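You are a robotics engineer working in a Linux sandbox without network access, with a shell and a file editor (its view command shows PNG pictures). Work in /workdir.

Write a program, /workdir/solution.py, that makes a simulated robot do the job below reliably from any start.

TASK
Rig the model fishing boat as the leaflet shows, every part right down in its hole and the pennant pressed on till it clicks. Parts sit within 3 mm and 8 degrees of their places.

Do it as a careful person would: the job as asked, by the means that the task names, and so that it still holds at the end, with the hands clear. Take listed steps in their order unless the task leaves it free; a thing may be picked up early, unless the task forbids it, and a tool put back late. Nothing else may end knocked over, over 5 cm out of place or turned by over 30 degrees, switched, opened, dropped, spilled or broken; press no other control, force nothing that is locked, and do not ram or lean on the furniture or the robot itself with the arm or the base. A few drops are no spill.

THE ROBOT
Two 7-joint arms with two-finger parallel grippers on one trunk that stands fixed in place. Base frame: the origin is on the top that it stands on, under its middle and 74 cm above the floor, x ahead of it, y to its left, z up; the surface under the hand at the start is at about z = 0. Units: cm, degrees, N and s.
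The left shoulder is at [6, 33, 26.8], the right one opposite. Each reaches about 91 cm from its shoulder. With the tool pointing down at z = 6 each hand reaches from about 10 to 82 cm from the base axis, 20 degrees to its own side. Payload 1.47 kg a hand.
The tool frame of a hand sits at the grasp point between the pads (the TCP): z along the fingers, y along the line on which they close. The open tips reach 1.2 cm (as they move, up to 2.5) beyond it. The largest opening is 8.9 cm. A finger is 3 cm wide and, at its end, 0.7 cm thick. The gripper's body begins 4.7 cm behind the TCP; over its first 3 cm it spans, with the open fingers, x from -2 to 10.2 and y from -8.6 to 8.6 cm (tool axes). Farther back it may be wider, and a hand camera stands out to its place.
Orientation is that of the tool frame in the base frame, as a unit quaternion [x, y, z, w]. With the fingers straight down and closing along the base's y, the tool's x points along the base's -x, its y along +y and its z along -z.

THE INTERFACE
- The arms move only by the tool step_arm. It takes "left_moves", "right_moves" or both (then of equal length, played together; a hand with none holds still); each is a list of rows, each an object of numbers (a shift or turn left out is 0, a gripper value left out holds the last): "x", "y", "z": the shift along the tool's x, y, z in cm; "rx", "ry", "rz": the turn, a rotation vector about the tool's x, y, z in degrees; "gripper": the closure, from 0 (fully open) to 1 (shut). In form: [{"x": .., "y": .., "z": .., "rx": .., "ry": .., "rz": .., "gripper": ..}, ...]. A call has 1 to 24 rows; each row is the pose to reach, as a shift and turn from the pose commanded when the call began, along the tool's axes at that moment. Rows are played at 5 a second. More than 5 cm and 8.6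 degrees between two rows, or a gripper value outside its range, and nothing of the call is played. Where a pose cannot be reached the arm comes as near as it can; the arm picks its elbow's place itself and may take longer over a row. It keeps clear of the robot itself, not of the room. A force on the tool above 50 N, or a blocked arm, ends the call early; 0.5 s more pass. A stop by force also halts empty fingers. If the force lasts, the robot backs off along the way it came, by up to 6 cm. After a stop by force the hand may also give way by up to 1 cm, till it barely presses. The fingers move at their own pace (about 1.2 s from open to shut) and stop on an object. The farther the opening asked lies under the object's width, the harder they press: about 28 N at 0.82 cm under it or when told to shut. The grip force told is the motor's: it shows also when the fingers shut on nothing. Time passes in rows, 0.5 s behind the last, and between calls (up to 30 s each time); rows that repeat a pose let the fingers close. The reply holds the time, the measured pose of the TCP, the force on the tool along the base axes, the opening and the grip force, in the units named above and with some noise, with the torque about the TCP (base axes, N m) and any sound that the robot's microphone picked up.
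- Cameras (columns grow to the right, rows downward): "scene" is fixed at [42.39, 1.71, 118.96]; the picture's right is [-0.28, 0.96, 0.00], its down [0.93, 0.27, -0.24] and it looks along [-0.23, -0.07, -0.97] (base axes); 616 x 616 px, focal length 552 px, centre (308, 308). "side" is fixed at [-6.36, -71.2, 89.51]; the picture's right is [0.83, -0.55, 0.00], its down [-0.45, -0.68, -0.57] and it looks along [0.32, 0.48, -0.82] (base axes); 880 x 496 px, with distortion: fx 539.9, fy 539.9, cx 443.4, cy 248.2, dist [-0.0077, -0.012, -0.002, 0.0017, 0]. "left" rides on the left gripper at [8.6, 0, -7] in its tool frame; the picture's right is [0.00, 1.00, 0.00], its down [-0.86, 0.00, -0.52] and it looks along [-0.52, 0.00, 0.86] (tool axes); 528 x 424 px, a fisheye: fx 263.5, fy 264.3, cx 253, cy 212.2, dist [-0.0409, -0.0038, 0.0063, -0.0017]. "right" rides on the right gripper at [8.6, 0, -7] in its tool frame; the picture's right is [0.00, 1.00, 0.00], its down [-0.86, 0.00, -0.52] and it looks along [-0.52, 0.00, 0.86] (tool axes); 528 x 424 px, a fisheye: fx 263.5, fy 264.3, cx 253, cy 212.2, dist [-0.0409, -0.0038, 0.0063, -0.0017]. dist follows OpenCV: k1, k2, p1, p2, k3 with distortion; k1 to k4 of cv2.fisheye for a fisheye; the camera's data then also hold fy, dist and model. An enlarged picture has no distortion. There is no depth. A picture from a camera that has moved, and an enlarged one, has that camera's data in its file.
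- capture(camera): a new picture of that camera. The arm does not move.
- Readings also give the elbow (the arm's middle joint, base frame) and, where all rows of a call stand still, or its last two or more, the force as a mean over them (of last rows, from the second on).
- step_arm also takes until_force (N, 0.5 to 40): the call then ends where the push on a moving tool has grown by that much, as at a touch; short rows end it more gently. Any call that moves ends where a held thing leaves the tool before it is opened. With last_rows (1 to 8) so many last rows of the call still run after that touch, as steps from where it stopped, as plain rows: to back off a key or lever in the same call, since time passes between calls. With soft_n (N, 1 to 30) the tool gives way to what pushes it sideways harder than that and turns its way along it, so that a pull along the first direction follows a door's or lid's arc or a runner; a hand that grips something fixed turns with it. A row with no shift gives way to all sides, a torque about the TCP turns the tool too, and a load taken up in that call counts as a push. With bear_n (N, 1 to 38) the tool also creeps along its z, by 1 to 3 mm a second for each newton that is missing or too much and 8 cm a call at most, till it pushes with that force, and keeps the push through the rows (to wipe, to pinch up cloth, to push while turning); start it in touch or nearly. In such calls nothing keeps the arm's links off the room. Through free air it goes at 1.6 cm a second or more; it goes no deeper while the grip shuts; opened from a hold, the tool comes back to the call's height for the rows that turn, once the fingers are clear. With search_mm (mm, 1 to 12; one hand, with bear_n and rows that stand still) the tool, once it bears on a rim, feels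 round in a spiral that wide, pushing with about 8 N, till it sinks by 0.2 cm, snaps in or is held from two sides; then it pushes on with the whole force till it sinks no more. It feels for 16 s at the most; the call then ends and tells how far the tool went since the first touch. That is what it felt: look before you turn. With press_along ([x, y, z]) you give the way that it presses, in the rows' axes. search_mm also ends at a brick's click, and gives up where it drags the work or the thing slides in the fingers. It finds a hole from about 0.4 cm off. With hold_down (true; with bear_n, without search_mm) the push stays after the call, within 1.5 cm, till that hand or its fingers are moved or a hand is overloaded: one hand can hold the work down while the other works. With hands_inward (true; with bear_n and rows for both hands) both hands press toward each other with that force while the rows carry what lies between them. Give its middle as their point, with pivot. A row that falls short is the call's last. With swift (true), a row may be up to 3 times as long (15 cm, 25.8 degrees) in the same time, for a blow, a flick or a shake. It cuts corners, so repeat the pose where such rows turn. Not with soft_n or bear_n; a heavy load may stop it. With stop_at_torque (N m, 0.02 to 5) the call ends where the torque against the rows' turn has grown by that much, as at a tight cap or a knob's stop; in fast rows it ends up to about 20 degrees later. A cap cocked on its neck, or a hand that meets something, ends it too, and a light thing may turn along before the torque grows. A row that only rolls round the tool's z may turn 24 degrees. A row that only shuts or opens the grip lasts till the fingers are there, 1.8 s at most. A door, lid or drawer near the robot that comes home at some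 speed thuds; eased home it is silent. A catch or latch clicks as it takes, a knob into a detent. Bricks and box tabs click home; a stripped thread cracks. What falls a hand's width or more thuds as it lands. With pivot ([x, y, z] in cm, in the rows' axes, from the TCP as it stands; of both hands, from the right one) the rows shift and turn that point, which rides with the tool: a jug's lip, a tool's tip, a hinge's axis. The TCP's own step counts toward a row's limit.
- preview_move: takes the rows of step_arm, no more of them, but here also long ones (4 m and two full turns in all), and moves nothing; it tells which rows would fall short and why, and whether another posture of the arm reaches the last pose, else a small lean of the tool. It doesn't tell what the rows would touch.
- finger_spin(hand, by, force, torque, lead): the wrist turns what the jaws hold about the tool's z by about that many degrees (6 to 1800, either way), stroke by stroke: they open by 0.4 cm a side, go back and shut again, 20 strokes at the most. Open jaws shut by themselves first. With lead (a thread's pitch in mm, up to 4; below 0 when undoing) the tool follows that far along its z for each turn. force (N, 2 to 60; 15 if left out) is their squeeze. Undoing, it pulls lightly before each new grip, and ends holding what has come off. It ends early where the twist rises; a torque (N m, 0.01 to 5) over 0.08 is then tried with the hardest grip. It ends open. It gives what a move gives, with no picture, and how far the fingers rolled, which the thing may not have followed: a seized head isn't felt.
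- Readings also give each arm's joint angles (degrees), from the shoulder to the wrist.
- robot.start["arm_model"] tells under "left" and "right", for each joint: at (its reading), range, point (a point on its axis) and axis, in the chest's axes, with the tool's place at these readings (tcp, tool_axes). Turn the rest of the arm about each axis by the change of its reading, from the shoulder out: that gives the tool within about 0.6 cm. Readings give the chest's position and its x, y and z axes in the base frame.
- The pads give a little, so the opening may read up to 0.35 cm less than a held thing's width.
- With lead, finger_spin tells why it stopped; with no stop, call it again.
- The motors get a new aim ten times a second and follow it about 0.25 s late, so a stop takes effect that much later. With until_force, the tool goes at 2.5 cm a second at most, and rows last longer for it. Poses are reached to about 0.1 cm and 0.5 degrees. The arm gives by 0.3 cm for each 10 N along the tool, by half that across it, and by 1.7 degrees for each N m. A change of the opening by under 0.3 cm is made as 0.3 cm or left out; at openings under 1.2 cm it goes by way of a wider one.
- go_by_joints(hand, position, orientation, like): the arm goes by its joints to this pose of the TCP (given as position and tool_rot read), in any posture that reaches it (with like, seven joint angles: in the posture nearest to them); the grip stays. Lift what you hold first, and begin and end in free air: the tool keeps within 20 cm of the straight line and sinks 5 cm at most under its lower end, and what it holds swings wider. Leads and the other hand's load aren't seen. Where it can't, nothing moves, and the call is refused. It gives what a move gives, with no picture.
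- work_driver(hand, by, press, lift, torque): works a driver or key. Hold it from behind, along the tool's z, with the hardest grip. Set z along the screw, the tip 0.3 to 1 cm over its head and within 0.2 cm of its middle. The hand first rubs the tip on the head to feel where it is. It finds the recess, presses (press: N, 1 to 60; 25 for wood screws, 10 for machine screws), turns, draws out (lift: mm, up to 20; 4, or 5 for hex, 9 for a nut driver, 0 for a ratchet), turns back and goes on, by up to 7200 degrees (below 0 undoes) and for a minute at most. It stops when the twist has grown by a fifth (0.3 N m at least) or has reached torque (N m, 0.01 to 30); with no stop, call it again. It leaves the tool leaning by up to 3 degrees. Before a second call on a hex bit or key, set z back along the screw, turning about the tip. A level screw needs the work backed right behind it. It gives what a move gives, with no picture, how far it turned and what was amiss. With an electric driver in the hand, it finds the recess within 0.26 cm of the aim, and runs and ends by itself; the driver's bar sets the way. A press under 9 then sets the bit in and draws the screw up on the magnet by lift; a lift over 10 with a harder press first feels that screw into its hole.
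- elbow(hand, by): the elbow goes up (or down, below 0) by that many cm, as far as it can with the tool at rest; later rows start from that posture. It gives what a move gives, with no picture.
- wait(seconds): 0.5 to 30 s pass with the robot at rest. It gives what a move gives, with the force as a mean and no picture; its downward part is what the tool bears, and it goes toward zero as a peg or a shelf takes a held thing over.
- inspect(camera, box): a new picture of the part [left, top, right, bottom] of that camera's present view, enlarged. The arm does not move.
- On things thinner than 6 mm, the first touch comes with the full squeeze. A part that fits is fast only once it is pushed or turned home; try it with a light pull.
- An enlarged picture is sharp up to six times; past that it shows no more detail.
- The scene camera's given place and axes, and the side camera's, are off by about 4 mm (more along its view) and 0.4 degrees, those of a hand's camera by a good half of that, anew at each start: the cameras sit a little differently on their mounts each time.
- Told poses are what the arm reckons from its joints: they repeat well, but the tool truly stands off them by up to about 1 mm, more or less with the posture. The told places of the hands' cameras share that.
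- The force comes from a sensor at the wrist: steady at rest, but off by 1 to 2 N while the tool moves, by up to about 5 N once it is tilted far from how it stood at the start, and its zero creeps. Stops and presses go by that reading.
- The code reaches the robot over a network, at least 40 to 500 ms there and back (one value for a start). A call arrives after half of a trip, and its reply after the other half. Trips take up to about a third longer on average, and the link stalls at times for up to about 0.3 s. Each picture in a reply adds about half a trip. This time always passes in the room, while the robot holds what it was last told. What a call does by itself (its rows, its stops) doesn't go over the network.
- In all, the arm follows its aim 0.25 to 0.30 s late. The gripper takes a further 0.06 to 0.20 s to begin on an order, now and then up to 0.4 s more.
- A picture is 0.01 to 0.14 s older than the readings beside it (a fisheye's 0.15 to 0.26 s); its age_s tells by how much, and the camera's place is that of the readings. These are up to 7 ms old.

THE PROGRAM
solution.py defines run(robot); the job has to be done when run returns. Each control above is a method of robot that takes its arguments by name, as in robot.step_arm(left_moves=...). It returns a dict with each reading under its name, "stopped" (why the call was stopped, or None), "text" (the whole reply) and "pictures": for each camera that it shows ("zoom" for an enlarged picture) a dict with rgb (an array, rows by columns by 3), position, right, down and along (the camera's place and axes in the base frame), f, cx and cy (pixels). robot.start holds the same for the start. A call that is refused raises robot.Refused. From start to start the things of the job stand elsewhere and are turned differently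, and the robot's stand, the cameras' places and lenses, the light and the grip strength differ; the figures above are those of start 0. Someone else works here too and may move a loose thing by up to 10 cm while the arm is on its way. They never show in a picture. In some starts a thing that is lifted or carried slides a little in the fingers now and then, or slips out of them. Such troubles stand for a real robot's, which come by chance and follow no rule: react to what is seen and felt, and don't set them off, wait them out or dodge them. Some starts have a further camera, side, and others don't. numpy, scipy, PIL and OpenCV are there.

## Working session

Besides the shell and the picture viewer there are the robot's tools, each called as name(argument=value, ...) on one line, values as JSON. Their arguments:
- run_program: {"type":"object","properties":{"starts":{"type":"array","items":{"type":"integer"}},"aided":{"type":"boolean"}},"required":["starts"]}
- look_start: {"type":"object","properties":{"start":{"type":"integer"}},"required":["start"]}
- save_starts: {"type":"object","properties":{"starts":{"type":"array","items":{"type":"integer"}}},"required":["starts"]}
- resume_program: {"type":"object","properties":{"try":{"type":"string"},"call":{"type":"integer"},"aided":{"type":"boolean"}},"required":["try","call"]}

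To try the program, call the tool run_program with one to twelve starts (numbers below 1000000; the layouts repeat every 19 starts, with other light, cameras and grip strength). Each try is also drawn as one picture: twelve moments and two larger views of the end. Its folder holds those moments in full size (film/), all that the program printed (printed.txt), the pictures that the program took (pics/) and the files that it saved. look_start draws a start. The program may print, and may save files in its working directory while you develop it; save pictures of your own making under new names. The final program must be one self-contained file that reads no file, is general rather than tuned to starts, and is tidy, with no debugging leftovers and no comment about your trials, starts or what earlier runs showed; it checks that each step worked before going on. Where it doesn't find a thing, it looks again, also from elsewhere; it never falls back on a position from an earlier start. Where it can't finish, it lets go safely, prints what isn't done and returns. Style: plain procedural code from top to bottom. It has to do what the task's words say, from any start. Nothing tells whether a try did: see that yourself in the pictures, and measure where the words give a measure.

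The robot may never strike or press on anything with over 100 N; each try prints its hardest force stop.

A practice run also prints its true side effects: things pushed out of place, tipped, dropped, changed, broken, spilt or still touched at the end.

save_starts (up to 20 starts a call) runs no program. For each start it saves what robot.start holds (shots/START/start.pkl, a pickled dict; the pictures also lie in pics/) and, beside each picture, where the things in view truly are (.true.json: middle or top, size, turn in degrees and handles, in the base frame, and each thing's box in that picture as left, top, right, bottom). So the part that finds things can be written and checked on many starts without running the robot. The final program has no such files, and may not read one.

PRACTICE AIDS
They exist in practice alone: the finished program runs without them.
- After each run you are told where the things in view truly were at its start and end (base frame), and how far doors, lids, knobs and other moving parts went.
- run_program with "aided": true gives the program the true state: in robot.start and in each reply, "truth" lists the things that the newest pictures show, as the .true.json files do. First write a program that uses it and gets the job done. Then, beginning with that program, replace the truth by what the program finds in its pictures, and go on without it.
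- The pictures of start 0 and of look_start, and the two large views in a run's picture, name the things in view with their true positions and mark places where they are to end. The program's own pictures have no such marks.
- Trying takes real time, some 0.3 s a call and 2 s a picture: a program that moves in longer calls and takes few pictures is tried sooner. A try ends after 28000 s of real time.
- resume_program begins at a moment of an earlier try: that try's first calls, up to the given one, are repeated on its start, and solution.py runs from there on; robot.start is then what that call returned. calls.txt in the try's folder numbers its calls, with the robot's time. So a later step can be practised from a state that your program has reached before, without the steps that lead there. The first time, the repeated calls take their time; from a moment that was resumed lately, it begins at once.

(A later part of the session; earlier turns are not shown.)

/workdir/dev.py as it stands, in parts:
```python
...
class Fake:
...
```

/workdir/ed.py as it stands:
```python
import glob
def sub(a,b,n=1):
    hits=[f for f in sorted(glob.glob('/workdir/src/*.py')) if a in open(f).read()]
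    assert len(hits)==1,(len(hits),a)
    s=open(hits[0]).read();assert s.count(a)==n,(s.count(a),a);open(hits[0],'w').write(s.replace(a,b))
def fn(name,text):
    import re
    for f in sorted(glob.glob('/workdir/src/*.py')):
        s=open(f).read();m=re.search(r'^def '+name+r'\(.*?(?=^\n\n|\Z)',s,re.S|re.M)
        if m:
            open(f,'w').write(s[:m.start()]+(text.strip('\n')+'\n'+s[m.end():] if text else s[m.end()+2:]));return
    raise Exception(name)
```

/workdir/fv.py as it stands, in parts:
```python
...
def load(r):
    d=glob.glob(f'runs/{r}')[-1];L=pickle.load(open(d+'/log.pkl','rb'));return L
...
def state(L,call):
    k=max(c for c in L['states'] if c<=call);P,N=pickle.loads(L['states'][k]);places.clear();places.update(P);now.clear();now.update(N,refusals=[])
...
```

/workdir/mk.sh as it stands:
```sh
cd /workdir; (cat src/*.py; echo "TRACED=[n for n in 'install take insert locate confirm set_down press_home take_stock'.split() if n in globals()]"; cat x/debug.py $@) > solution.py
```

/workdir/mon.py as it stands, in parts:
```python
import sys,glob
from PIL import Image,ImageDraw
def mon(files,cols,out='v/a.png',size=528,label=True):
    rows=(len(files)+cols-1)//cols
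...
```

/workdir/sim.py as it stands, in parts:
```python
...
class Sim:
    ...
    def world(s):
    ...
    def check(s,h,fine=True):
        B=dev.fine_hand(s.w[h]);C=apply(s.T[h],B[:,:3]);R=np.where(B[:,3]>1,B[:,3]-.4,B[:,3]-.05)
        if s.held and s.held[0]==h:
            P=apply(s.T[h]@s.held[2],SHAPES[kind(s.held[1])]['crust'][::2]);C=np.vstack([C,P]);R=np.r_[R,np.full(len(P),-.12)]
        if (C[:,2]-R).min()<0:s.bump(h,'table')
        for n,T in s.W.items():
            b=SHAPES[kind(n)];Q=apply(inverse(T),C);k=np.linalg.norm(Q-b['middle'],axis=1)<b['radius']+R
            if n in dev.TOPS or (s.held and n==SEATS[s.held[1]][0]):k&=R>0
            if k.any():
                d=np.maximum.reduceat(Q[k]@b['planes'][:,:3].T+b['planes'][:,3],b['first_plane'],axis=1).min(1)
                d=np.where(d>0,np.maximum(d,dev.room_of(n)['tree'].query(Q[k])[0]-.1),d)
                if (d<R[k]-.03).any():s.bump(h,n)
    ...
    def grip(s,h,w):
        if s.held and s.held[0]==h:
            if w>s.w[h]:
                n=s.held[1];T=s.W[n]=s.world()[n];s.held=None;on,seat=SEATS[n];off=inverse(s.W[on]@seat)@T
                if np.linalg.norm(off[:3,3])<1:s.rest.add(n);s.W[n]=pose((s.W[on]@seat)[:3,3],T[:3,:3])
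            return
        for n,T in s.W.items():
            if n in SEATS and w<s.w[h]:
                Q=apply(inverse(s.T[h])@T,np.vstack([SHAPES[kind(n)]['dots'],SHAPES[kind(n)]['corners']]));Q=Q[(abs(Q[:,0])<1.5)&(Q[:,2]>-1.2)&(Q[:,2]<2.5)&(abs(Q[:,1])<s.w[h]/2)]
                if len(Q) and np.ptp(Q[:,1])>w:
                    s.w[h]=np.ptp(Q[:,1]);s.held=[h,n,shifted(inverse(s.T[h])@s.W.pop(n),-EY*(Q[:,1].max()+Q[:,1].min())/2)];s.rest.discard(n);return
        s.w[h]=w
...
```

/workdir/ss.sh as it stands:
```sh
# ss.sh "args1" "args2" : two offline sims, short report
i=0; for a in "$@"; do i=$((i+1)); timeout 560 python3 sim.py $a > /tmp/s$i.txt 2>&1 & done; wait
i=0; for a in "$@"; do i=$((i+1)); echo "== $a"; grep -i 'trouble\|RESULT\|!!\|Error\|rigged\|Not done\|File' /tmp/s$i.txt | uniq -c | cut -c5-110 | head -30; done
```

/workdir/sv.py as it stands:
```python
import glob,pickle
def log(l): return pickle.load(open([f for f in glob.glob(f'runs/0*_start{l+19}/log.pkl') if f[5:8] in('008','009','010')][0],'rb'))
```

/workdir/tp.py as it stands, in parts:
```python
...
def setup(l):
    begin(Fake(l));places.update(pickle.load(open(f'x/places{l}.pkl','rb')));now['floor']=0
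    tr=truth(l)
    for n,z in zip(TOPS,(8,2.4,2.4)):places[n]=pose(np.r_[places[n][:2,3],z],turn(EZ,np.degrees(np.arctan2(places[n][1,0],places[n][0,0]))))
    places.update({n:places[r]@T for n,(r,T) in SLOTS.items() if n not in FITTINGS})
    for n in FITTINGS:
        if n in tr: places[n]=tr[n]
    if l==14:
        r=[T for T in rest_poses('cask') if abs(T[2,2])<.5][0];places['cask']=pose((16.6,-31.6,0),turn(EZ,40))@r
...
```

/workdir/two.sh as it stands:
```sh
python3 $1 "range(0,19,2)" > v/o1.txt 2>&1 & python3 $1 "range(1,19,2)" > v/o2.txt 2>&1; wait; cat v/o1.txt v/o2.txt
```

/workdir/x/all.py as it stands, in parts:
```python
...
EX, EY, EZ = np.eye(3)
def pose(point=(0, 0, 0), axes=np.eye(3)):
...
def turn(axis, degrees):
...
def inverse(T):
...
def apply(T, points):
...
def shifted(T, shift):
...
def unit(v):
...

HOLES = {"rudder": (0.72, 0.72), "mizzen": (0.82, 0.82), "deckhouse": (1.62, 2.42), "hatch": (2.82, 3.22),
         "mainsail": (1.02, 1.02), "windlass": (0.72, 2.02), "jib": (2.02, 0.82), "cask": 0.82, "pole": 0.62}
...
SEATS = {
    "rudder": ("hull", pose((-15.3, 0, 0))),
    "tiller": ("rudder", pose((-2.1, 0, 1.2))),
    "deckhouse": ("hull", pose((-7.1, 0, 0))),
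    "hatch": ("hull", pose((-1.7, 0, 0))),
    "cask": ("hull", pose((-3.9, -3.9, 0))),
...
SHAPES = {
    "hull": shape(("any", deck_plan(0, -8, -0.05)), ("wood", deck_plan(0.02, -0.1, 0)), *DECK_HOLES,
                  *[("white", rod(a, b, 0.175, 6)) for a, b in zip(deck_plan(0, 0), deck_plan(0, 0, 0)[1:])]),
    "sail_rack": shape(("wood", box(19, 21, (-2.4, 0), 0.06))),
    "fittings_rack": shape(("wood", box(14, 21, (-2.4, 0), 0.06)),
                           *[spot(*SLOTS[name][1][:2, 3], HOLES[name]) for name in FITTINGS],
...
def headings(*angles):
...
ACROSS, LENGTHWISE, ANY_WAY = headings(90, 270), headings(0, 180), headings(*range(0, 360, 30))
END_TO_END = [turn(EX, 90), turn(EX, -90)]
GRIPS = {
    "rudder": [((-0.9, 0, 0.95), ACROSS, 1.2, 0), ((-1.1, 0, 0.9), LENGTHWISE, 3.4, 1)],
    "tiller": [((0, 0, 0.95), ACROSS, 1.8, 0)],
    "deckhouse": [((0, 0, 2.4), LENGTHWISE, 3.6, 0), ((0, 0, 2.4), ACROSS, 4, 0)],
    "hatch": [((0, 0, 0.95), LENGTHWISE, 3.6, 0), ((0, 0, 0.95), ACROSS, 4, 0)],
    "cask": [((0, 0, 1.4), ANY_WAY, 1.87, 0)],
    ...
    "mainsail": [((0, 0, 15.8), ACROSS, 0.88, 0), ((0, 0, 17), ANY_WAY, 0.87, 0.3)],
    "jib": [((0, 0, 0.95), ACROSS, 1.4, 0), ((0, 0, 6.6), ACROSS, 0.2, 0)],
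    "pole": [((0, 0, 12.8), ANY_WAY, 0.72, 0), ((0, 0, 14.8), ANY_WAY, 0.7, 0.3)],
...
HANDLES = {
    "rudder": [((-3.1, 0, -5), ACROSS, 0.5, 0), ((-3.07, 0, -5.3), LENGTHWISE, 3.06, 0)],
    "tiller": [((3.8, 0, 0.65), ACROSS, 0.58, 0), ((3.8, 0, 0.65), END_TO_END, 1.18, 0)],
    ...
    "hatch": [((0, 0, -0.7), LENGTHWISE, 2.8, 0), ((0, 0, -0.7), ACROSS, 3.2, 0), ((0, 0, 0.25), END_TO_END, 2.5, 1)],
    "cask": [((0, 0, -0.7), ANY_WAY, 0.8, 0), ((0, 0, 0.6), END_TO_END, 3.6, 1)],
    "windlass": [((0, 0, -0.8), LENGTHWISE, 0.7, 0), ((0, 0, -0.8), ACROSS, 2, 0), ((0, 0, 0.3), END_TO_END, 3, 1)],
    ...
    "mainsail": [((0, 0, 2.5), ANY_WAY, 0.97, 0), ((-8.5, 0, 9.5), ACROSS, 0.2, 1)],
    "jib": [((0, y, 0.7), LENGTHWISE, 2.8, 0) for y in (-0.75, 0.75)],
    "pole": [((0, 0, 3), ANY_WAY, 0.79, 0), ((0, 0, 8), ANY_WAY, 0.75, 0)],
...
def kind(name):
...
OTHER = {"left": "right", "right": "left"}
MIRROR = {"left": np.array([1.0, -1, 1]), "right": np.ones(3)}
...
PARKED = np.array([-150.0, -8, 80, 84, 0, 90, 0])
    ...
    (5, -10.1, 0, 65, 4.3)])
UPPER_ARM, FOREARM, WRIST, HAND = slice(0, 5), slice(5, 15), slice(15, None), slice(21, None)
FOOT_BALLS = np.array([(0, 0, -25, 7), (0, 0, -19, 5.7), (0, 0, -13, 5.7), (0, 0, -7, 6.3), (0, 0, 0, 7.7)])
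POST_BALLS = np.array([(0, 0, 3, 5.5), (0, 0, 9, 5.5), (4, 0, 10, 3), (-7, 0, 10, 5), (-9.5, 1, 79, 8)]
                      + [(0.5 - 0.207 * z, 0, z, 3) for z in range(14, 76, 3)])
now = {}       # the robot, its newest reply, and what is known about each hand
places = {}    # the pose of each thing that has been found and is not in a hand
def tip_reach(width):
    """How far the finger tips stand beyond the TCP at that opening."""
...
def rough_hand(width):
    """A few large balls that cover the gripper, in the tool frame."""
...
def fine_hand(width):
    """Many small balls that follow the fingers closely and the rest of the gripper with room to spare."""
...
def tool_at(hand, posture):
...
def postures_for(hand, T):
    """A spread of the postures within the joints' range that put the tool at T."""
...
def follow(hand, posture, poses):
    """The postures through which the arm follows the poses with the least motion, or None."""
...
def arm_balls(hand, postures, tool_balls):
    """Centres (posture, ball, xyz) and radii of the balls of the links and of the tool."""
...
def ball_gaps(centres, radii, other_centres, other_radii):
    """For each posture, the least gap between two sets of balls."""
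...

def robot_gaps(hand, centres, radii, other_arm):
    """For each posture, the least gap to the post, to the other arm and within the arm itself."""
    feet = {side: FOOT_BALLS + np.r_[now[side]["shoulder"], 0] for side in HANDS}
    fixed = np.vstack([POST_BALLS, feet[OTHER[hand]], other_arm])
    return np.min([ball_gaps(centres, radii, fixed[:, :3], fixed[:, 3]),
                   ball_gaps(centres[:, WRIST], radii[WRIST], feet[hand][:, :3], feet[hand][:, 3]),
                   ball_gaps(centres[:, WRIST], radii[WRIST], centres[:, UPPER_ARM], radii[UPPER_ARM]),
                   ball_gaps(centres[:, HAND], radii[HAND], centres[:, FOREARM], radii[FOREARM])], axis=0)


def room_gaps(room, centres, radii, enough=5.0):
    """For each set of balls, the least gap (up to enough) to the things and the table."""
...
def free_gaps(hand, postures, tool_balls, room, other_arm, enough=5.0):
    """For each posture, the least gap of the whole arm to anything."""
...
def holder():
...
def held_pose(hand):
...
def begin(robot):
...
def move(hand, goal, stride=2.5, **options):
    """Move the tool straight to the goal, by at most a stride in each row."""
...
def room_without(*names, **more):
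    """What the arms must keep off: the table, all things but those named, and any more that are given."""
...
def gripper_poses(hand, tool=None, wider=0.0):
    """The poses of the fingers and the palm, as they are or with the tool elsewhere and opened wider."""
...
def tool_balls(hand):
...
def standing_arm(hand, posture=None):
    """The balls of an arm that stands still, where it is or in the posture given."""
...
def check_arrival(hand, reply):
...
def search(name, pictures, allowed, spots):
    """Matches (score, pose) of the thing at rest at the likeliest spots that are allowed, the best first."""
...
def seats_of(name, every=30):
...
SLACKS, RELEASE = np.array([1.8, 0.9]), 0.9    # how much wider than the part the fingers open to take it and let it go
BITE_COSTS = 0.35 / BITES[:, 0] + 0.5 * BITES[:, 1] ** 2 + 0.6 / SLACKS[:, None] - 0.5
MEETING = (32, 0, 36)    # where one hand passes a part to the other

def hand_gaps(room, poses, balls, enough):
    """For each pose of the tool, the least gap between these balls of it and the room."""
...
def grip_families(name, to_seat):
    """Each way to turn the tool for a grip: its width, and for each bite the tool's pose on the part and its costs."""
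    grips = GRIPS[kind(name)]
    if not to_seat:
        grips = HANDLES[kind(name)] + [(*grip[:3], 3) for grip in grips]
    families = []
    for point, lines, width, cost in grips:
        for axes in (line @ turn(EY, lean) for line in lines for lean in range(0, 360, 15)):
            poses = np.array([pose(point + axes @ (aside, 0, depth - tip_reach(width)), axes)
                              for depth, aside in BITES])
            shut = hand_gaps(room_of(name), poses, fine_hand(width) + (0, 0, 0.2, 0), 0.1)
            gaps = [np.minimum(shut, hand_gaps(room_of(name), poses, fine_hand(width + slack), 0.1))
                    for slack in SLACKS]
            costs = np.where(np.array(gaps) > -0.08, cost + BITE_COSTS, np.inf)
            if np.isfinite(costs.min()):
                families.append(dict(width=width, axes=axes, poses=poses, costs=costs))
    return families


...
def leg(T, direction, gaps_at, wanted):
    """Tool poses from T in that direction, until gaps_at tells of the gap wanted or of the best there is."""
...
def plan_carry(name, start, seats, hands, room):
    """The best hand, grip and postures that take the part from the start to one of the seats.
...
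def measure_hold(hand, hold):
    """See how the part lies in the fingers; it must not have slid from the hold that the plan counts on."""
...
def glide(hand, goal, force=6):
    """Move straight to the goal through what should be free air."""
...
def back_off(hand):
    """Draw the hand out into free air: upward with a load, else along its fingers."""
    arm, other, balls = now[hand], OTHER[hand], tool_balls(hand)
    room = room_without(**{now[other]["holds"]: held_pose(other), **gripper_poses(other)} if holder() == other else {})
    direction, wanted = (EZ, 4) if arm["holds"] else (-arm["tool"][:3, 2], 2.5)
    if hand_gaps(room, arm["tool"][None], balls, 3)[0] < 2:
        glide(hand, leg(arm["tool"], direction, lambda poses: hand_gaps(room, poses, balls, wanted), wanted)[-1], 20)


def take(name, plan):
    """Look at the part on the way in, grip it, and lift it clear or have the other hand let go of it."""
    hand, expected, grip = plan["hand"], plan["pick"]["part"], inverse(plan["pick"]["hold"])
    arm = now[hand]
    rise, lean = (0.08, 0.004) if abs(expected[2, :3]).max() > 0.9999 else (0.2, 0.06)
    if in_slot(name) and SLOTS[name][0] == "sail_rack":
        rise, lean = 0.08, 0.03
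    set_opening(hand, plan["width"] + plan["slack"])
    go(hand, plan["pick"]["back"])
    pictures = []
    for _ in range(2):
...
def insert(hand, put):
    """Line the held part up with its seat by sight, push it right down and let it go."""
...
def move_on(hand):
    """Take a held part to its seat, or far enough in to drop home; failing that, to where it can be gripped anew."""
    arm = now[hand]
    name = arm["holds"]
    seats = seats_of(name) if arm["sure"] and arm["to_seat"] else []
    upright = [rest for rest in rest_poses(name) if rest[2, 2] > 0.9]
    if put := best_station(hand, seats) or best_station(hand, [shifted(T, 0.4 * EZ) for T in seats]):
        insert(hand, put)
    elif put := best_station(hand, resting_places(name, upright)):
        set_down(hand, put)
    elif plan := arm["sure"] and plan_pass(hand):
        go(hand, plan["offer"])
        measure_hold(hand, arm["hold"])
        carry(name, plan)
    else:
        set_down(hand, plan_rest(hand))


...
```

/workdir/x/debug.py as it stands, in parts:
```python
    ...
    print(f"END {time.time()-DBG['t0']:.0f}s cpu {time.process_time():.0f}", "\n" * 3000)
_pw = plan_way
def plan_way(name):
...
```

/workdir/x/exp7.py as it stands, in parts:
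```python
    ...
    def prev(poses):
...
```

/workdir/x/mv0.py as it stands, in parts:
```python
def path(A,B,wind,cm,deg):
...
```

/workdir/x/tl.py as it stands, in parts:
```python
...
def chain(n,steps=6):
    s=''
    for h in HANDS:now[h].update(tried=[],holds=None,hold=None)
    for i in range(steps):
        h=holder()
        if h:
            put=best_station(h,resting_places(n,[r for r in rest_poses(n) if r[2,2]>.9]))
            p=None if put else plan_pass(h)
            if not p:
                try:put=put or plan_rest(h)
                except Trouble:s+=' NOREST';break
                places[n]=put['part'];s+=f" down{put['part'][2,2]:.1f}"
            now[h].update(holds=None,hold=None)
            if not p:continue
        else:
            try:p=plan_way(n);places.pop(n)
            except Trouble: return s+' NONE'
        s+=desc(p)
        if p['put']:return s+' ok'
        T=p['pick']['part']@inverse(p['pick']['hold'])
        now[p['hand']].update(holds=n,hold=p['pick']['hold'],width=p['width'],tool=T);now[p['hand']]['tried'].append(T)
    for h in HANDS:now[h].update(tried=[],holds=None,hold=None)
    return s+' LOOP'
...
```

```bash
cd /workdir && cat > t.py <<'E'
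from dev import *
import re
O=pickle.load(open('runs/027_start14/prev.pkl','rb'))
for i in range(0,len(O),12):
    o=O[i]
    if o['k']%2: continue
    d=-unit((o['B']-o['C'])[:3,3])@o['B'][:3,:3]
    s=f"{o['hand'][0]} dir{np.degrees(np.arctan2(d[1],d[0])):.0f}"
    for j,o in enumerate(O[i:i+12]):
        m=re.search(r"row 2: ([^;]*); short by ([\d.]+) cm and ([\d.]+)",o['text'])
        s+=(' |' if j==6 else '')+(f" {m[2]}{'' if 'body' in m[1] else 'a' if 'other' in m[1] else '?'}" if m and 'row 1' not in o['text'] else ' -')
    print(s)
E
python3 t.py
```

```text
l dir23 17.4? 15.9 16.2 16.6 14.0 9.6 | 17.4? 15.9 16.2 16.6 14.0 9.6
l dir-127 17.5? 15.3? 12.3 12.0 11.7 8.3 | 17.5? 15.3? 12.4 13.1 12.7 11.4
l dir161 17.5? 15.4? 14.6 12.1 9.2 9.3 | 17.5? 15.4? 14.6 12.1 9.3 8.2
l dir112 17.5? 15.3? 12.4 11.8 11.7 8.9 | 17.5? 15.3? 14.6 14.4 13.4 11.5
l dir5 21.0 19.8 17.2 18.7 15.2 9.3 | 21.0 19.8 17.2 18.7 15.2 9.3
l dir127 17.5? 15.3? 12.1 11.5 12.1 8.6 | 17.5? 15.3? 12.4 12.7 11.7 11.5
l dir-11 20.7 19.7 17.5 17.5 14.4 8.2 | 20.7 19.7 17.5 17.5 14.4 8.2
l dir-171 17.5? 15.3? 14.6 12.7 8.9 8.6 | 17.5? 15.3? 14.6 12.7 8.9 8.3
l dir-109 17.5? 15.3? 12.4 11.8 12.5 8.6 | 17.5? 15.3? 15.0 15.0 14.0 11.7
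l dir26 17.5? 15.9 15.9 16.4 13.7 9.8 | 17.5? 15.9 15.9 16.4 13.6 9.8
l dir108 17.5? 15.3? 12.5 12.0 11.8 8.8 | 17.5? 15.3? 14.7 14.6 13.6 11.7
l dir115 17.5? 15.3? 12.4 11.7 12.5 8.5 | 17.5? 15.3? 14.6 15.2 12.8 12.0
r dir-31 15.3 15.2 14.9a 14.6a 12.5a 14.4a | 15.3 15.2 14.9a 14.6a 12.5a 14.4a
r dir93 14.3 13.0 12.4a 12.1a 15.5a 15.8a | 16.6 15.8 15.6a 14.9a 15.5a 15.8a
r dir105 13.1 12.1 12.3a 12.7a 13.4a 13.1a | 15.2 14.4 15.0a 15.9a 15.0a 15.5a
r dir168 12.5 12.8 12.4a 12.8a 14.6a 14.7a | 12.5 12.8 12.4a 12.8a 14.6a 14.7a
r dir-96 13.6 12.7a 12.7a 12.8a 13.4a 13.3a | 15.9 15.2 15.6a 15.9a 15.2a 15.6a
r dir-144 12.1 12.0a 12.2a 12.7a 14.6a 14.9a | 12.1 12.0a 12.2a 12.7a 14.6a 14.9a
r dir-41 13.4 13.3 12.3a 14.6a 15.0a 16.6a | 13.1 13.1 12.1a 14.6a 14.9a 16.6a
r dir-40 13.4 13.3 12.7a 13.6a 13.4a 15.2a | 13.3 13.3 12.5a 13.6a 13.4a 15.0a
r dir-61 13.0 12.1 12.3a 12.8a 13.7a 13.9a | 13.6 13.1 13.3a 14.6a 14.2a 14.1a
r dir-169 12.3 12.7 13.1a 13.6a 12.7a 13.0a | 12.3 12.7 13.1a 13.6a 12.7a 13.0a
r dir177 12.0 12.7 13.0a 15.2 12.7a 12.8a | 12.0 12.7 13.1a 15.2 12.7a 12.8a
r dir168 12.4 12.4 13.9a 13.7a 12.9a 13.6a | 12.4 12.4 13.9a 13.7a 12.9a 13.6a
```

```bash
cd /workdir && cat > t2.py <<'E'
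from ed import *
sub("FOOT_BALLS = np.array([(0, 0, -25, 7), (0, 0, -19, 5.7), (0, 0, -13, 5.7), (0, 0, -7, 6.3), (0, 0, 0, 7.7)])",
    "FOOT_BALLS = np.array([(0, 0, -25, 6.8), (0, 0, -19, 5.4), (0, 0, -13, 5.4), (0, 0, -7, 5.4), (0, 0, 0, 5.7)])")
sub("UPPER_ARM, FOREARM, WRIST, HAND = slice(0, 5), slice(5, 15), slice(15, None), slice(21, None)",
    "UPPER_ARM, FOREARM, WRIST, HAND, PALM = slice(0, 5), slice(5, 15), slice(15, None), slice(21, None), slice(21, 22)")
fn('robot_gaps','''
def robot_gaps(hand, centres, radii, other_arm):
    """For each posture, the least gap to the post, to the other arm and within the arm itself."""
    own_foot, other_foot = (FOOT_BALLS + np.r_[now[side]["shoulder"], 0] for side in (hand, OTHER[hand]))
    fixed, feet = np.vstack([POST_BALLS, other_foot, other_arm]), np.vstack([own_foot[:4], other_foot])
    return np.min([ball_gaps(centres, radii, fixed[:, :3], fixed[:, 3]),
                   ball_gaps(centres[:, PALM], radii[PALM] + 1.7, feet[:, :3], feet[:, 3]),
                   ball_gaps(centres[:, WRIST], radii[WRIST], own_foot[:, :3], own_foot[:, 3]),
                   ball_gaps(centres[:, WRIST], radii[WRIST], centres[:, UPPER_ARM], radii[UPPER_ARM]),
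                   ball_gaps(centres[:, HAND], radii[HAND], centres[:, FOREARM], radii[FOREARM])], axis=0)
''')
sub('((0, 0, 6.6), ACROSS, 0.2, 0)],','((0, 0, 6.6), ACROSS, 0.2, 0), ((-3.3, 0, 9.8), ACROSS, 0.2, 0.6)],')
sub('"jib": [((0, y, 0.7), LENGTHWISE, 2.8, 0) for y in (-0.75, 0.75)],','"jib": [((0, 0, -1.2), LENGTHWISE, 2, 0), ((0, 0, -1.2), ACROSS, 0.8, 0), ((6, 0, 1), ACROSS, 0.6, 1)],')
sub('((-3.07, 0, -5.3), LENGTHWISE, 3.06, 0)],','*[((-3.07, y, -5.3), LENGTHWISE, 3.06, 1) for y in (-0.15, 0.15)]],')
sub('MEETING = (32, 0, 36)    # where one hand passes a part to the other','MEETINGS = ((32, 0, 33), (22, 0, 33), (42, 0, 33), (32, 0, 42))    # where one hand may pass a part to the other')
fn('plan_pass','''
def offer_posture(giver, axes):
    """An easy posture that holds the part out at one of the meeting points with the tool turned so, or None."""
    arm, room, other_arm = now[giver], room_without(), standing_arm(OTHER[giver], PARKED)
    grip_point = apply(arm["hold"], GRIPS[kind(arm["holds"])][-1][0])
    for point in MEETINGS:
        for posture in sorted(postures_for(giver, pose(point - axes @ grip_point, axes)), key=strain)[:30:3]:
            if free_gaps(giver, posture, tool_balls(giver), room, other_arm)[0] > 3:
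                return posture
    return None


def plan_pass(giver):
    """The other hand's carry from this one, to the seat if it can, with the posture that offers the part; or None."""
    name, hold = now[giver]["holds"], now[giver]["hold"]
    postures = [offer_posture(giver, turn(EZ, yaw * MIRROR[giver][1]) @ turn(EY, tilt) @ turn(EZ, roll))
                for yaw, tilt in ((90, 90), (45, 90), (90, 135), (70, 60)) for roll in range(0, 360, 45)]
    offers = [(tool_at(giver, posture), posture) for posture in postures if posture is not None]
    best = dict(cost=np.inf)
    for seats in (seats_of(name), []):
        for tool, posture in sorted(offers, key=lambda offer: -(offer[0] @ hold)[2, 2]):
            room = room_without(**gripper_poses(giver, tool) | gripper_poses(giver, tool, RELEASE))
            balls = standing_arm(giver, posture)
            plan = plan_carry(name, tool @ hold, seats, [OTHER[giver]], dict(room, other_arm=balls[balls[:, 3] > 2]))
            best = min(best, dict(plan, offer=posture), key=lambda plan: plan["cost"])
            if best["cost"] < 3:
                break
        if np.isfinite(best["cost"]):
            return best
    return None
''')
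E
python3 t2.py; cat > t.py <<'E'
from dev import *
import re
begin(Fake(14));G=[]
for o in pickle.load(open('runs/027_start14/prev.pkl','rb')):
    m=re.search(r"row 2: ([^;]*); short by ([\d.]+) cm and ([\d.]+)",o['text']);h=o['hand']
    if not m or 'row 1' in o['text'] or 'meet' not in m[1]: continue
    s=float(m[2]);A,B,C=o['A'],o['B'],o['C'];E=shifted(C,s*unit((B-C)[:3,3]))
    q=follow(h,o['q'],[pose(A[:3,3]+(B-A)[:3,3]*t,B[:3,:3]) for t in np.linspace(0,1,20)]+[pose(B[:3,3]+(E-B)[:3,3]*t,B[:3,:3]) for t in np.linspace(0,1,20)])
    if q is None: continue
    c,r=arm_balls(h,q[-1],rough_hand(o['w']))
    G.append((h=='left',o['w'],robot_gaps(h,c,r,standing_arm(OTHER[h],o['oq']))[0]))
G=np.array(G)
for a in(0,1):
  for w in(1.3,8.87):g=G[(G[:,0]==a)&(G[:,1]==w),2];print(a,w,len(g),np.percentile(g,[5,25,50,75,90,97]))
E
python3 t.py; timeout 570 python3 x/tl.py "['rudder']" > v/o1.txt 2>&1 & timeout 570 python3 x/tl.py "['jib','mainsail']"; wait; cat v/o1.txt
```

```text
0 1.3 120 [-5.14  0.47  1.1   1.43  1.9   2.7 ]
0 8.87 120 [-5.08  0.36  1.    1.42  1.91  2.44]
1 1.3 63 [-1.88  0.25  0.77  1.21  1.77  1.99]
1 8.87 70 [-2.57  0.18  0.77  1.22  1.77  2.04]
jib [-0.1  1.  -0.1]  [l 4.5 6 w2] [r 1.8 0/0 w0.2] ok 6s
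jib [-0.1 -1.  -0.1]  [l 4.2 6 w2] [r 1.0 0/0 w0.2] ok 2s
mainsail [ 0. -1. -0.]  [l 4.4 3 w0.97] [r 0.8 15/15 w0.88] ok 9s
mainsail [ 0.  1. -0.]  [l 4.5 3 w0.97] [r 0.4 15/15 w0.88] ok 2s
rudder [-0.  -1.   0.1]  [l 7.4 3 w3.06] [r 1.5 0/0 w1.2] ok 5s
rudder [-0.   1.   0.1]  [l 7.1 3 w3.06] [r 1.3 0/0 w1.2] ok 3s
rudder [-0.9 -0.   0.3]  [l 4.0 11 w0.5] [r 1.1 15/0 w1.2] ok 2s
rudder [ 1.  -0.  -0.3]  [l 3.8 3 w0.5] [r 1.1 15/0 w1.2] ok 2s
```

```bash
cd /workdir && python3 - <<'E'
s=open('tp.py').read()
s=s[:s.index("    if l==14:")]+'''    for k,r,c,n in((14,'023_start52',433,'cask'),(5,'023_start43',110,'deckhouse')):
        if l==k: places[n]=pickle.load(open(f'x/lying{l}.pkl','rb'))
def lean(T): return np.degrees(np.arccos(np.clip(-T[2,2],-1,1)))
if __name__=='__main__':
  sys.path.insert(0,'x');from tl import chain;import re
  for l in eval(sys.argv[1]):
    setup(l);s=f'L{l}';T0=time.time()
    for n,(on,seat) in SEATS.items():
        c=chain(n);m=re.fullmatch(r' \\[. ([\\d.]+) [^]]*\\] ok',c)
        if not m or float(m[1])>2.6:s+=f' | {n[:4]}{c}'
        places[n]=places[on]@seat
    print(s,f'{time.time()-T0:.0f}s',flush=True)
'''
open('tp.py','w').write(s)
from fv import *
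for k,r,c,n in((14,'023_start52',433,'cask'),(5,'023_start43',110,'deckhouse')):
    L=load(r);state(L,c);pickle.dump(places.get(n,now['lost'].get(n)),open(f'x/lying{k}.pkl','wb'))
E
sh two.sh tp.py
```

```text
L0 | rudd [r 2.7 0/0 w3.4] ok | penn [l 2.7 15/15 w1.29] ok 19s
L2 | wind [r 3.8 15/15 w3] ok 15s
L4 | rudd [r 3.5 15/15 w3.4] ok | deck [r 4.1 5 w1.6] [l 1.1 30/30 w3.6] ok | wind [r 2.7 0/0 w3] ok 16s
L6 | hatc [r 7.8 15 w3.6] down1.0 [l 1.2 0/0 w4] ok 20s
L8 | rudd [r 3.1 45/45 w1.2] ok 13s
L10 | jib [l 3.0 15/15 w0.2] ok 12s
L12 10s
L14 | rudd [l 3.5 15/15 w3.4] ok | cask NONE 16s
L16 | rudd [l 2.8 15/15 w3.4] ok 9s
L18 | rudd [r 3.1 45/45 w1.2] ok 10s
L1 | rudd [l 4.2 15/15 w3.4] ok | deck [l 4.2 10/75 w4] ok 21s
L3 | rudd [r 2.7 0/0 w3.4] ok | till [r 3.0 0/0 w1.8] ok 13s
L5 | rudd [l 3.0 15/15 w3.4] ok | deck [r 5.0 16 w3.8] [l 3.4 51/45 w4] ok 28s
L7 | rudd [l 3.6 0/0 w3.4] ok 15s
L9 8s
L11 | rudd [r 3.2 45/45 w1.2] ok 13s
L13 | rudd [l 2.7 0/0 w3.4] ok 12s
L15 | rudd [l 3.0 0/0 w3.4] ok 12s
L17 8s
```

```bash
cd /workdir && cat > t2.py <<'E'
from ed import *
sub('"cask": [((0, 0, -0.7), ANY_WAY, 0.8, 0), ((0, 0, 0.6), END_TO_END, 3.6, 1)],','''"cask": [((0, 0, -0.7), ANY_WAY, 0.8, 0), ((0, 0, -0.6), headings(*range(0, 360, 10)), 1.87, 1),
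             ((0, 0, 0.6), END_TO_END, 3.6, 1)],''')
sub('fine_hand(width) + (0, 0, 0.2, 0), 0.1)','fine_hand(width) + (0, 0, 0.2, 0), 0.3)')
sub('np.where(np.array(gaps) > -0.08, cost','np.where((shut < 0.15) & (np.array(gaps) > -0.08), cost')
E
python3 t2.py; python3 tp.py "[14]" & python3 tp.py "[5,10]"; wait; sed -i 's/^_pw = plan_way/_tk0 = take/; /^def plan_way(name):/,/^    return p$/d' x/debug.py; cat >> x/debug.py <<'E'

def take(name, p):
    H = inverse(p["pick"]["hold"]); ln = lambda T: round(float(np.degrees(np.arccos(np.clip(-T[2, 2], -1, 1)))))
    print("  PLAN", name, p["hand"], round(p["cost"], 1), "PASS" * bool(holder()), "lean", ln(p["pick"]["part"] @ H), ln(p["put"]["part"] @ H) if p["put"] else "-", "w", p["width"], "tcp", H[:3, 3], "x", H[:3, 0], "to", [0, 0, 9])
    return _tk0(name, p)
E
python3 - <<'E'
s=open('/workdir/sim.py').read()
s=s.replace('''        for n,T in s.W.items():
            if n in SEATS and w<s.w[h]:''','''        for n,T in s.world().items():
            if n in SEATS and w<s.w[h]:''').replace("inverse(s.T[h])@s.W.pop(n),","inverse(s.T[h])@s.W.pop(n,T),")
s=s.replace('''        for n,T in s.W.items():
            b=SHAPES[kind(n)];Q''','''        o=dev.OTHER[h];W={**(s.world() if s.held and s.held[0]==o else s.W),**{f'finger {a}':s.T[o]@pose(axes=turn(EZ,a))@pose((0,s.w[o]/2,tip_reach(s.w[o])-.1)) for a in(0,180)}}
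        for n,T in W.items():
            b=SHAPES[kind(n)];Q''')
open('/workdir/sim.py','w').write(s)
E
sh mk.sh; sh ss.sh "14 only=cask" "5 only=deckhouse"; grep -h PLAN /tmp/s?.txt | cut -c1-70
```

```text
L5 | rudd [l 3.0 15/15 w3.4] ok | deck [r 5.0 16 w3.8] [l 3.4 51/45 w4] ok 40s
L10 | jib [l 3.0 15/15 w0.2] ok 10s
L14 | rudd [l 3.5 15/15 w3.4] ok | cask [r 8.8 9 w1.87] [l 1.7 15 w3.6] [r 4.2 41/15 w1.87] ok 198s
== 14 only=cask
  1   File "/workdir/solution.py", line 1971, in run
  1   File "/workdir/solution.py", line 1904, in run
  1   File "/workdir/solution.py", line 1876, in attempt
  1   File "/workdir/solution.py", line 1899, in rig
  1   File "/workdir/sim.py", line 133, in <lambda>
  1   File "/workdir/solution.py", line 1964, in g
  1   File "/workdir/solution.py", line 1848, in install
  1     troubles.append(attempt(next_step, name))
  1   File "/workdir/solution.py", line 1876, in attempt
  1   File "/workdir/solution.py", line 1866, in next_step
  1   File "/workdir/solution.py", line 1837, in move_on
  1   File "/workdir/solution.py", line 1819, in carry
  1   File "/workdir/solution.py", line 1991, in take
  1   File "/workdir/solution.py", line 1964, in g
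  1   File "/workdir/solution.py", line 1698, in take
  1   File "/workdir/solution.py", line 1116, in corners_of
  1 KeyError: 'cask'
  1 RESULT 14 missing ['cask'] bumps 0 calls 66
== 5 only=deckhouse
  1   File "/workdir/solution.py", line 1971, in run
  1   File "/workdir/solution.py", line 1904, in run
  1   File "/workdir/solution.py", line 1876, in attempt
  1   File "/workdir/solution.py", line 1899, in rig
  1   File "/workdir/sim.py", line 133, in <lambda>
  1   File "/workdir/solution.py", line 1964, in g
  1   File "/workdir/solution.py", line 1848, in install
  1     troubles.append(attempt(next_step, name))
  1   File "/workdir/solution.py", line 1876, in attempt
  1   File "/workdir/solution.py", line 1866, in next_step
  1   File "/workdir/solution.py", line 1837, in move_on
  1   File "/workdir/solution.py", line 1819, in carry
  1   File "/workdir/solution.py", line 1991, in take
  1   File "/workdir/solution.py", line 1964, in g
  1   File "/workdir/solution.py", line 1698, in take
  1   File "/workdir/solution.py", line 1116, in corners_of
  1 KeyError: 'deckhouse'
  1 RESULT 5 missing ['deckhouse'] bumps 0 calls 24
  PLAN cask right 8.5  lean 8 - w 1.87 tcp [-0.   -2.15  0.4 ] x [ 0. 
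  PLAN cask left 1.7 PASS lean 15 - w 3.6 tcp [-1.71  0.46  0.6 ] x [-
  PLAN deckhouse right 5.1  lean 16 - w 3.8 tcp [-1.7   0.45  0.7 ] x 
  PLAN deckhouse left 3.5 PASS lean 51 45 w 4 tcp [2.15 0.   3.13] x [
  PLAN rudder right 3.3 lean 15 15 w 3.4 tcp [-1.1   0.06  3.05] x [-0
  PLAN tiller left 1.6 lean 0 0 w 1.8 tcp [ 0.  -0.   2.8] x [ 1. -0. 
  PLAN rudder left 3.6 lean 0 0 w 3.4 tcp [-1.1  -0.    2.99] x [-0. -
  PLAN tiller left 1.1 lean 0 0 w 1.8 tcp [ 0.  -0.   2.8] x [ 1. -0. 
  PLAN deckhouse left 0.6 lean 15 15 w 4 tcp [0.2  0.   3.16] x [-0.97
  PLAN hatch right 0.9 lean 0 0 w 4 tcp [ 0.   -0.    2.69] x [ 1. -0.
  PLAN cask left 1.1 lean 15 15 w 1.87 tcp [-0.   -0.    3.32] x [-0. 
  PLAN windlass left 0.8 lean 15 15 w 3.6 tcp [0.46 0.   3.21] x [-0.9
  PLAN mizzen left 0.9 lean 17 15 w 0.7 tcp [-0.23  0.   10.84] x [ 0.
  PLAN mainsail left 0.6 lean 13 15 w 0.88 tcp [ 0.23  0.   16.65] x [
  PLAN jib left 0.9 lean 0 0 w 0.2 tcp [ 0.   -0.    7.44] x [ 1. -0. 
  PLAN pole 1 left 0.7 lean 15 15 w 0.72 tcp [ 0.   -0.23 13.64] x [-0
  PLAN pole 2 left 0.7 lean 15 15 w 0.72 tcp [ 0.   -0.38 14.22] x [-0
  PLAN pennant left 1.4 lean 30 30 w 1.29 tcp [-0.64  0.    3.41] x [ 
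```

```bash
cd /workdir && rm /tmp/s?.txt; cat > t2.py <<'E'
from ed import *
sub('hand, expected, grip = plan["hand"], plan["pick"]["part"], inverse','hand, expected, grip = plan["hand"], places[name], inverse')
sub('''        measure_hold(hand, arm["hold"])
''','''        measure_hold(hand, arm["hold"])
        places[name] = held_pose(hand)
''')
sub('''    best = dict(cost=np.inf)
    for seats in (seats_of(name), []):
        for tool, posture in sorted(offers, key=lambda offer: -(offer[0] @ hold)[2, 2]):''','''    offers.sort(key=lambda offer: -(offer[0] @ hold)[2, 2])
    best = dict(cost=np.inf)
    for seats in (seats_of(name), []):
        for number, (tool, posture) in enumerate(offers):''')
sub('if best["cost"] < 3:','if best["cost"] < 2.5 + 0.12 * number:')
E
python3 t2.py; sh mk.sh; sh ss.sh "14 only=cask" "5 only=deckhouse"; grep -h PLAN /tmp/s?.txt | cut -c1-70; sh ss.sh "4 only=mizzen,jib drop=mizzen,jib" "7 only=rudder,tiller drop=rudder,tiller"; grep -h PLAN /tmp/s?.txt | cut -c1-50
```

```text
== 14 only=cask
  1   !!SHORT
  1 Trouble: the right hand has fallen short.
  1   !!SHORT
  1 Trouble: the right hand has fallen short.
  1   !!SHORT
  1 Trouble: the right hand has fallen short.
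  1   !!SHORT
  1 Trouble: the right hand has fallen short.
  1   !!SHORT
  1 Trouble: the right hand has fallen short.
  1 Trouble: the cask would not go in.
  1 Trouble: the right arm finds no way.
  1   !!SHORT
  1 Trouble: the right hand has fallen short.
  2   !!BUMP left table holding cask
  1 Not done: cask, windlass, mizzen, mainsail, jib, pole 1, pole 2, pennant.
  1 RESULT 14 missing ['cask'] bumps 2 calls 92
== 5 only=deckhouse
  1 Not done: hatch, cask, windlass, mizzen, mainsail, jib, pole 1, pole 2, pennant.
  1 RESULT 5 missing [] bumps 0 calls 52
  PLAN cask right 8.5  lean 8 - w 1.87 tcp [-0.   -2.15  0.4 ] x [ 0. 
  PLAN cask left 1.7 PASS lean 15 - w 3.6 tcp [-1.71  0.46  0.6 ] x [-
  PLAN deckhouse right 5.1  lean 16 - w 3.8 tcp [-1.7   0.45  0.7 ] x 
  PLAN deckhouse left 3.5 PASS lean 51 45 w 4 tcp [2.15 0.   3.13] x [
== 4 only=mizzen,jib drop=mizzen,jib
  1   !!PUT mizzen [45.37 22.04  0.76] [ 0.04 -1.   -0.03]
  1 Trouble: the mizzen has slipped out.
  1   !!PUT jib [24.63 17.38  0.87] [-0.06 -1.   -0.08]
  1 Trouble: the jib has slipped out.
  5 Trouble: no grip reaches the jib.
  1 Trouble: the jib would not go in.
  1 Not done: mainsail, jib, pole 1, pole 2, pennant.
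  1 RESULT 4 missing ['jib'] bumps 0 calls 152
== 7 only=rudder,tiller drop=rudder,tiller
  1   !!PUT rudder [13.46 57.98  3.16] [ 0.95 -0.   -0.3 ]
  1 Trouble: the rudder has slipped out.
  1   !!BUMP left rudder holding rudder
  1   !!SHORT
  1 Trouble: the left hand has fallen short.
  1   !!SHORT
  1 Trouble: the left hand has fallen short.
  1   !!SHORT
  1 Trouble: the left hand has fallen short.
  1   !!SHORT
  1 Trouble: the left hand has fallen short.
  1   !!SHORT
  1 Trouble: the left hand has fallen short.
  1 Trouble: the rudder would not go in.
  1   !!SHORT
  1 Trouble: the left hand has fallen short.
  1 Not done: rudder, tiller, deckhouse, hatch, cask, windlass, mizzen, mainsail, jib, pole 1, pole 2, pen
  1 RESULT 7 missing ['rudder', 'tiller'] bumps 1 calls 71
  PLAN mizzen right 1.0  lean 28 30 w 0.7 tcp [ 0.
  PLAN mizzen right 5.0  lean 3 - w 0.77 tcp [-0. 
  PLAN mizzen left 1.4 PASS lean 15 15 w 0.67 tcp 
  PLAN jib left 2.7  lean 0 0 w 0.2 tcp [-2.8   0.
  PLAN rudder left 3.6  lean 0 0 w 3.4 tcp [-1.1  
  PLAN rudder left 4.5  lean 18 - w 0.5 tcp [-1.29
  PLAN rudder right 1.5 PASS lean 0 0 w 1.2 tcp [-
```

```bash
cd /workdir && cat > t2.py <<'E'
from ed import *
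fn('offer_posture','''
def offer_posture(giver, axes):
    """An easy posture that holds the part out with the tool turned so and lets the hand draw back, or None."""
    arm, room, other_arm = now[giver], room_without(), standing_arm(OTHER[giver], PARKED)
    grip_point = apply(arm["hold"], GRIPS[kind(arm["holds"])][-1][0])
    for point in MEETINGS:
        tool = pose(point - axes @ grip_point, axes)
        for posture in sorted(postures_for(giver, tool), key=strain)[:24:6]:
            way = follow(giver, posture, [tool @ pose(-back * EZ) for back in range(0, 13, 3)])
            if way is not None and free_gaps(giver, way, tool_balls(giver), room, other_arm).min() > 3:
                return posture
    return None
''')
sub('''        glide(hand, leg(arm["tool"], direction, lambda poses: hand_gaps(room, poses, balls, wanted), wanted)[-1], 20)
''','''        goal = leg(arm["tool"], direction, lambda poses: hand_gaps(room, poses, balls, wanted), wanted)[-1]
        check_arrival(hand, move(hand, goal, 0.5, until_force=20))
''')
E
python3 t2.py; sh mk.sh; sh ss.sh "14 only=cask" "7 only=rudder,tiller drop=rudder,tiller"; grep -h 'PLAN\|END' /tmp/s?.txt | cut -c1-50; cat tr.py; python3 -c "
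import json,glob
print(json.load(open(glob.glob('shots/14/*scene*.true.json')[0] if glob.glob('shots/14/*scene*.true.json') else glob.glob('shots/14/pics/*scene*.true.json')[0])))" | cut -c1-700
```

```text
== 14 only=cask
  1 Trouble: the cask is not where it should be.
  1   !!BUMP right finger 180 holding cask
  1   !!BUMP left finger 0 holding cask
  1   !!BUMP left finger 180 holding cask
  1   !!BUMP left finger 0 holding cask
  1   !!BUMP left finger 180 holding cask
  1   !!BUMP right finger 0 holding cask
  2   !!BUMP left finger 0 holding cask
  1 Not done: windlass, mizzen, mainsail, jib, pole 1, pole 2, pennant.
  1 RESULT 14 missing [] bumps 8 calls 137
== 7 only=rudder,tiller drop=rudder,tiller
  1   !!PUT rudder [13.46 57.98  3.16] [ 0.95 -0.   -0.3 ]
  1 Trouble: the rudder has slipped out.
  2   !!BUMP left rudder holding rudder
  1   !!PUT tiller [39.99 24.25  0.89] [ 1. -0.  0.]
  1 Trouble: the tiller has slipped out.
  2   !!BUMP right tiller holding rudder
  1   !!BUMP right rudder holding None
  1 Trouble: the fingers have not got the tiller.
  3 Trouble: the tiller is nowhere to be seen.
  PLAN cask right 8.5  lean 8 - w 1.87 tcp [-0.   
  PLAN cask left 1.7 PASS lean 15 - w 3.6 tcp [-1.
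  PLAN cask right 3.4 PASS lean 15 - w 1.87 tcp [ 
  PLAN cask right 3.5 PASS lean 15 - w 1.87 tcp [ 
  PLAN cask left 4.5 PASS lean 12 - w 3.6 tcp [-2.
  PLAN cask right 5.7 PASS lean 77 15 w 1.87 tcp [
END 438s cpu 436 
  PLAN rudder left 3.6  lean 0 0 w 3.4 tcp [-1.1  
  PLAN rudder left 4.5  lean 18 - w 0.5 tcp [-1.29
  PLAN rudder right 3.5 PASS lean 15 - w 1.2 tcp [
  PLAN rudder left 2.8 PASS lean 31 - w 3.06 tcp [
  PLAN rudder right 5.0 PASS lean 73 30 w 3.4 tcp 
  PLAN tiller left 1.2  lean 0 0 w 1.8 tcp [ 0.  -
  PLAN tiller right 3.7  lean 0 - w 1.18 tcp [ 4.6
  PLAN tiller left 1.0 PASS lean 0 0 w 1.8 tcp [-0
  PLAN tiller right 1.2  lean 13 15 w 1.8 tcp [-0.
import json,glob,pickle
def things(s):
    out={}
    for f in sorted(glob.glob(f'shots/{s}/pics/*.true.json')):
        d=json.load(open(f))
        for t in d['things']:
            out[(t['name'],tuple(t['centre']))]=t
    return [out[k] for k in sorted(out)]
if __name__=='__main__':
  for s in range(20):
    st=pickle.load(open(f'shots/{s}/start.pkl','rb'))
    print('==',s,st['left_position'],st['right_position'],st['chest position'],st['pictures']['scene']['position'],st['pictures']['scene']['f'],list(st['pictures']))
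    for t in things(s):
        if s<3 or t['name'] in('model boat hull',): print('  ',t['name'],t['centre'],t['size'],t['yaw'],t['tilt'],t['foot_top_z'],{k:v for k,v in t.items() if k not in('name','centre','size','yaw','tilt','foot_top_z','box')})
    print('    ',sorted(set(t['name'] for t in things(s))))
{'time_s': 0.0, 'things': [{'name': 'model boat hull', 'centre': [34.6, 12.4, 4.0], 'size': [33.0, 11.0, 8.0], 'yaw': 97.0, 'tilt': 0, 'foot_top_z': [0.0, 8.0], 'box': [209, 273, 368, 331]}, {'name': 'red mainsail', 'centre': [33.6, 51.1, 11.1], 'size': [13.4, 1.7, 21.3], 'yaw': -63.0, 'tilt': 2, 'foot_top_z': [0.2, 21.9], 'box': [85, 261, 147, 292]}, {'name': 'white jib', 'centre': [28.4, 49.1, 8.8], 'size': [14.4, 1.4, 16.3], 'yaw': -63.0, 'tilt': 0, 'foot_top_z': [0.6, 16.9], 'box': [64, 298, 150, 321]}, {'name': 'yellow mizzen sail', 'centre': [24.9, 43.9, 8.2], 'size': [8.6, 1.5, 15.3], 'yaw': -63.0, 'tilt': 2, 'foot_top_z': [0.4, 15.9], 'box': [110, 300, 158, 332]}, {'name': 'fishing p
```

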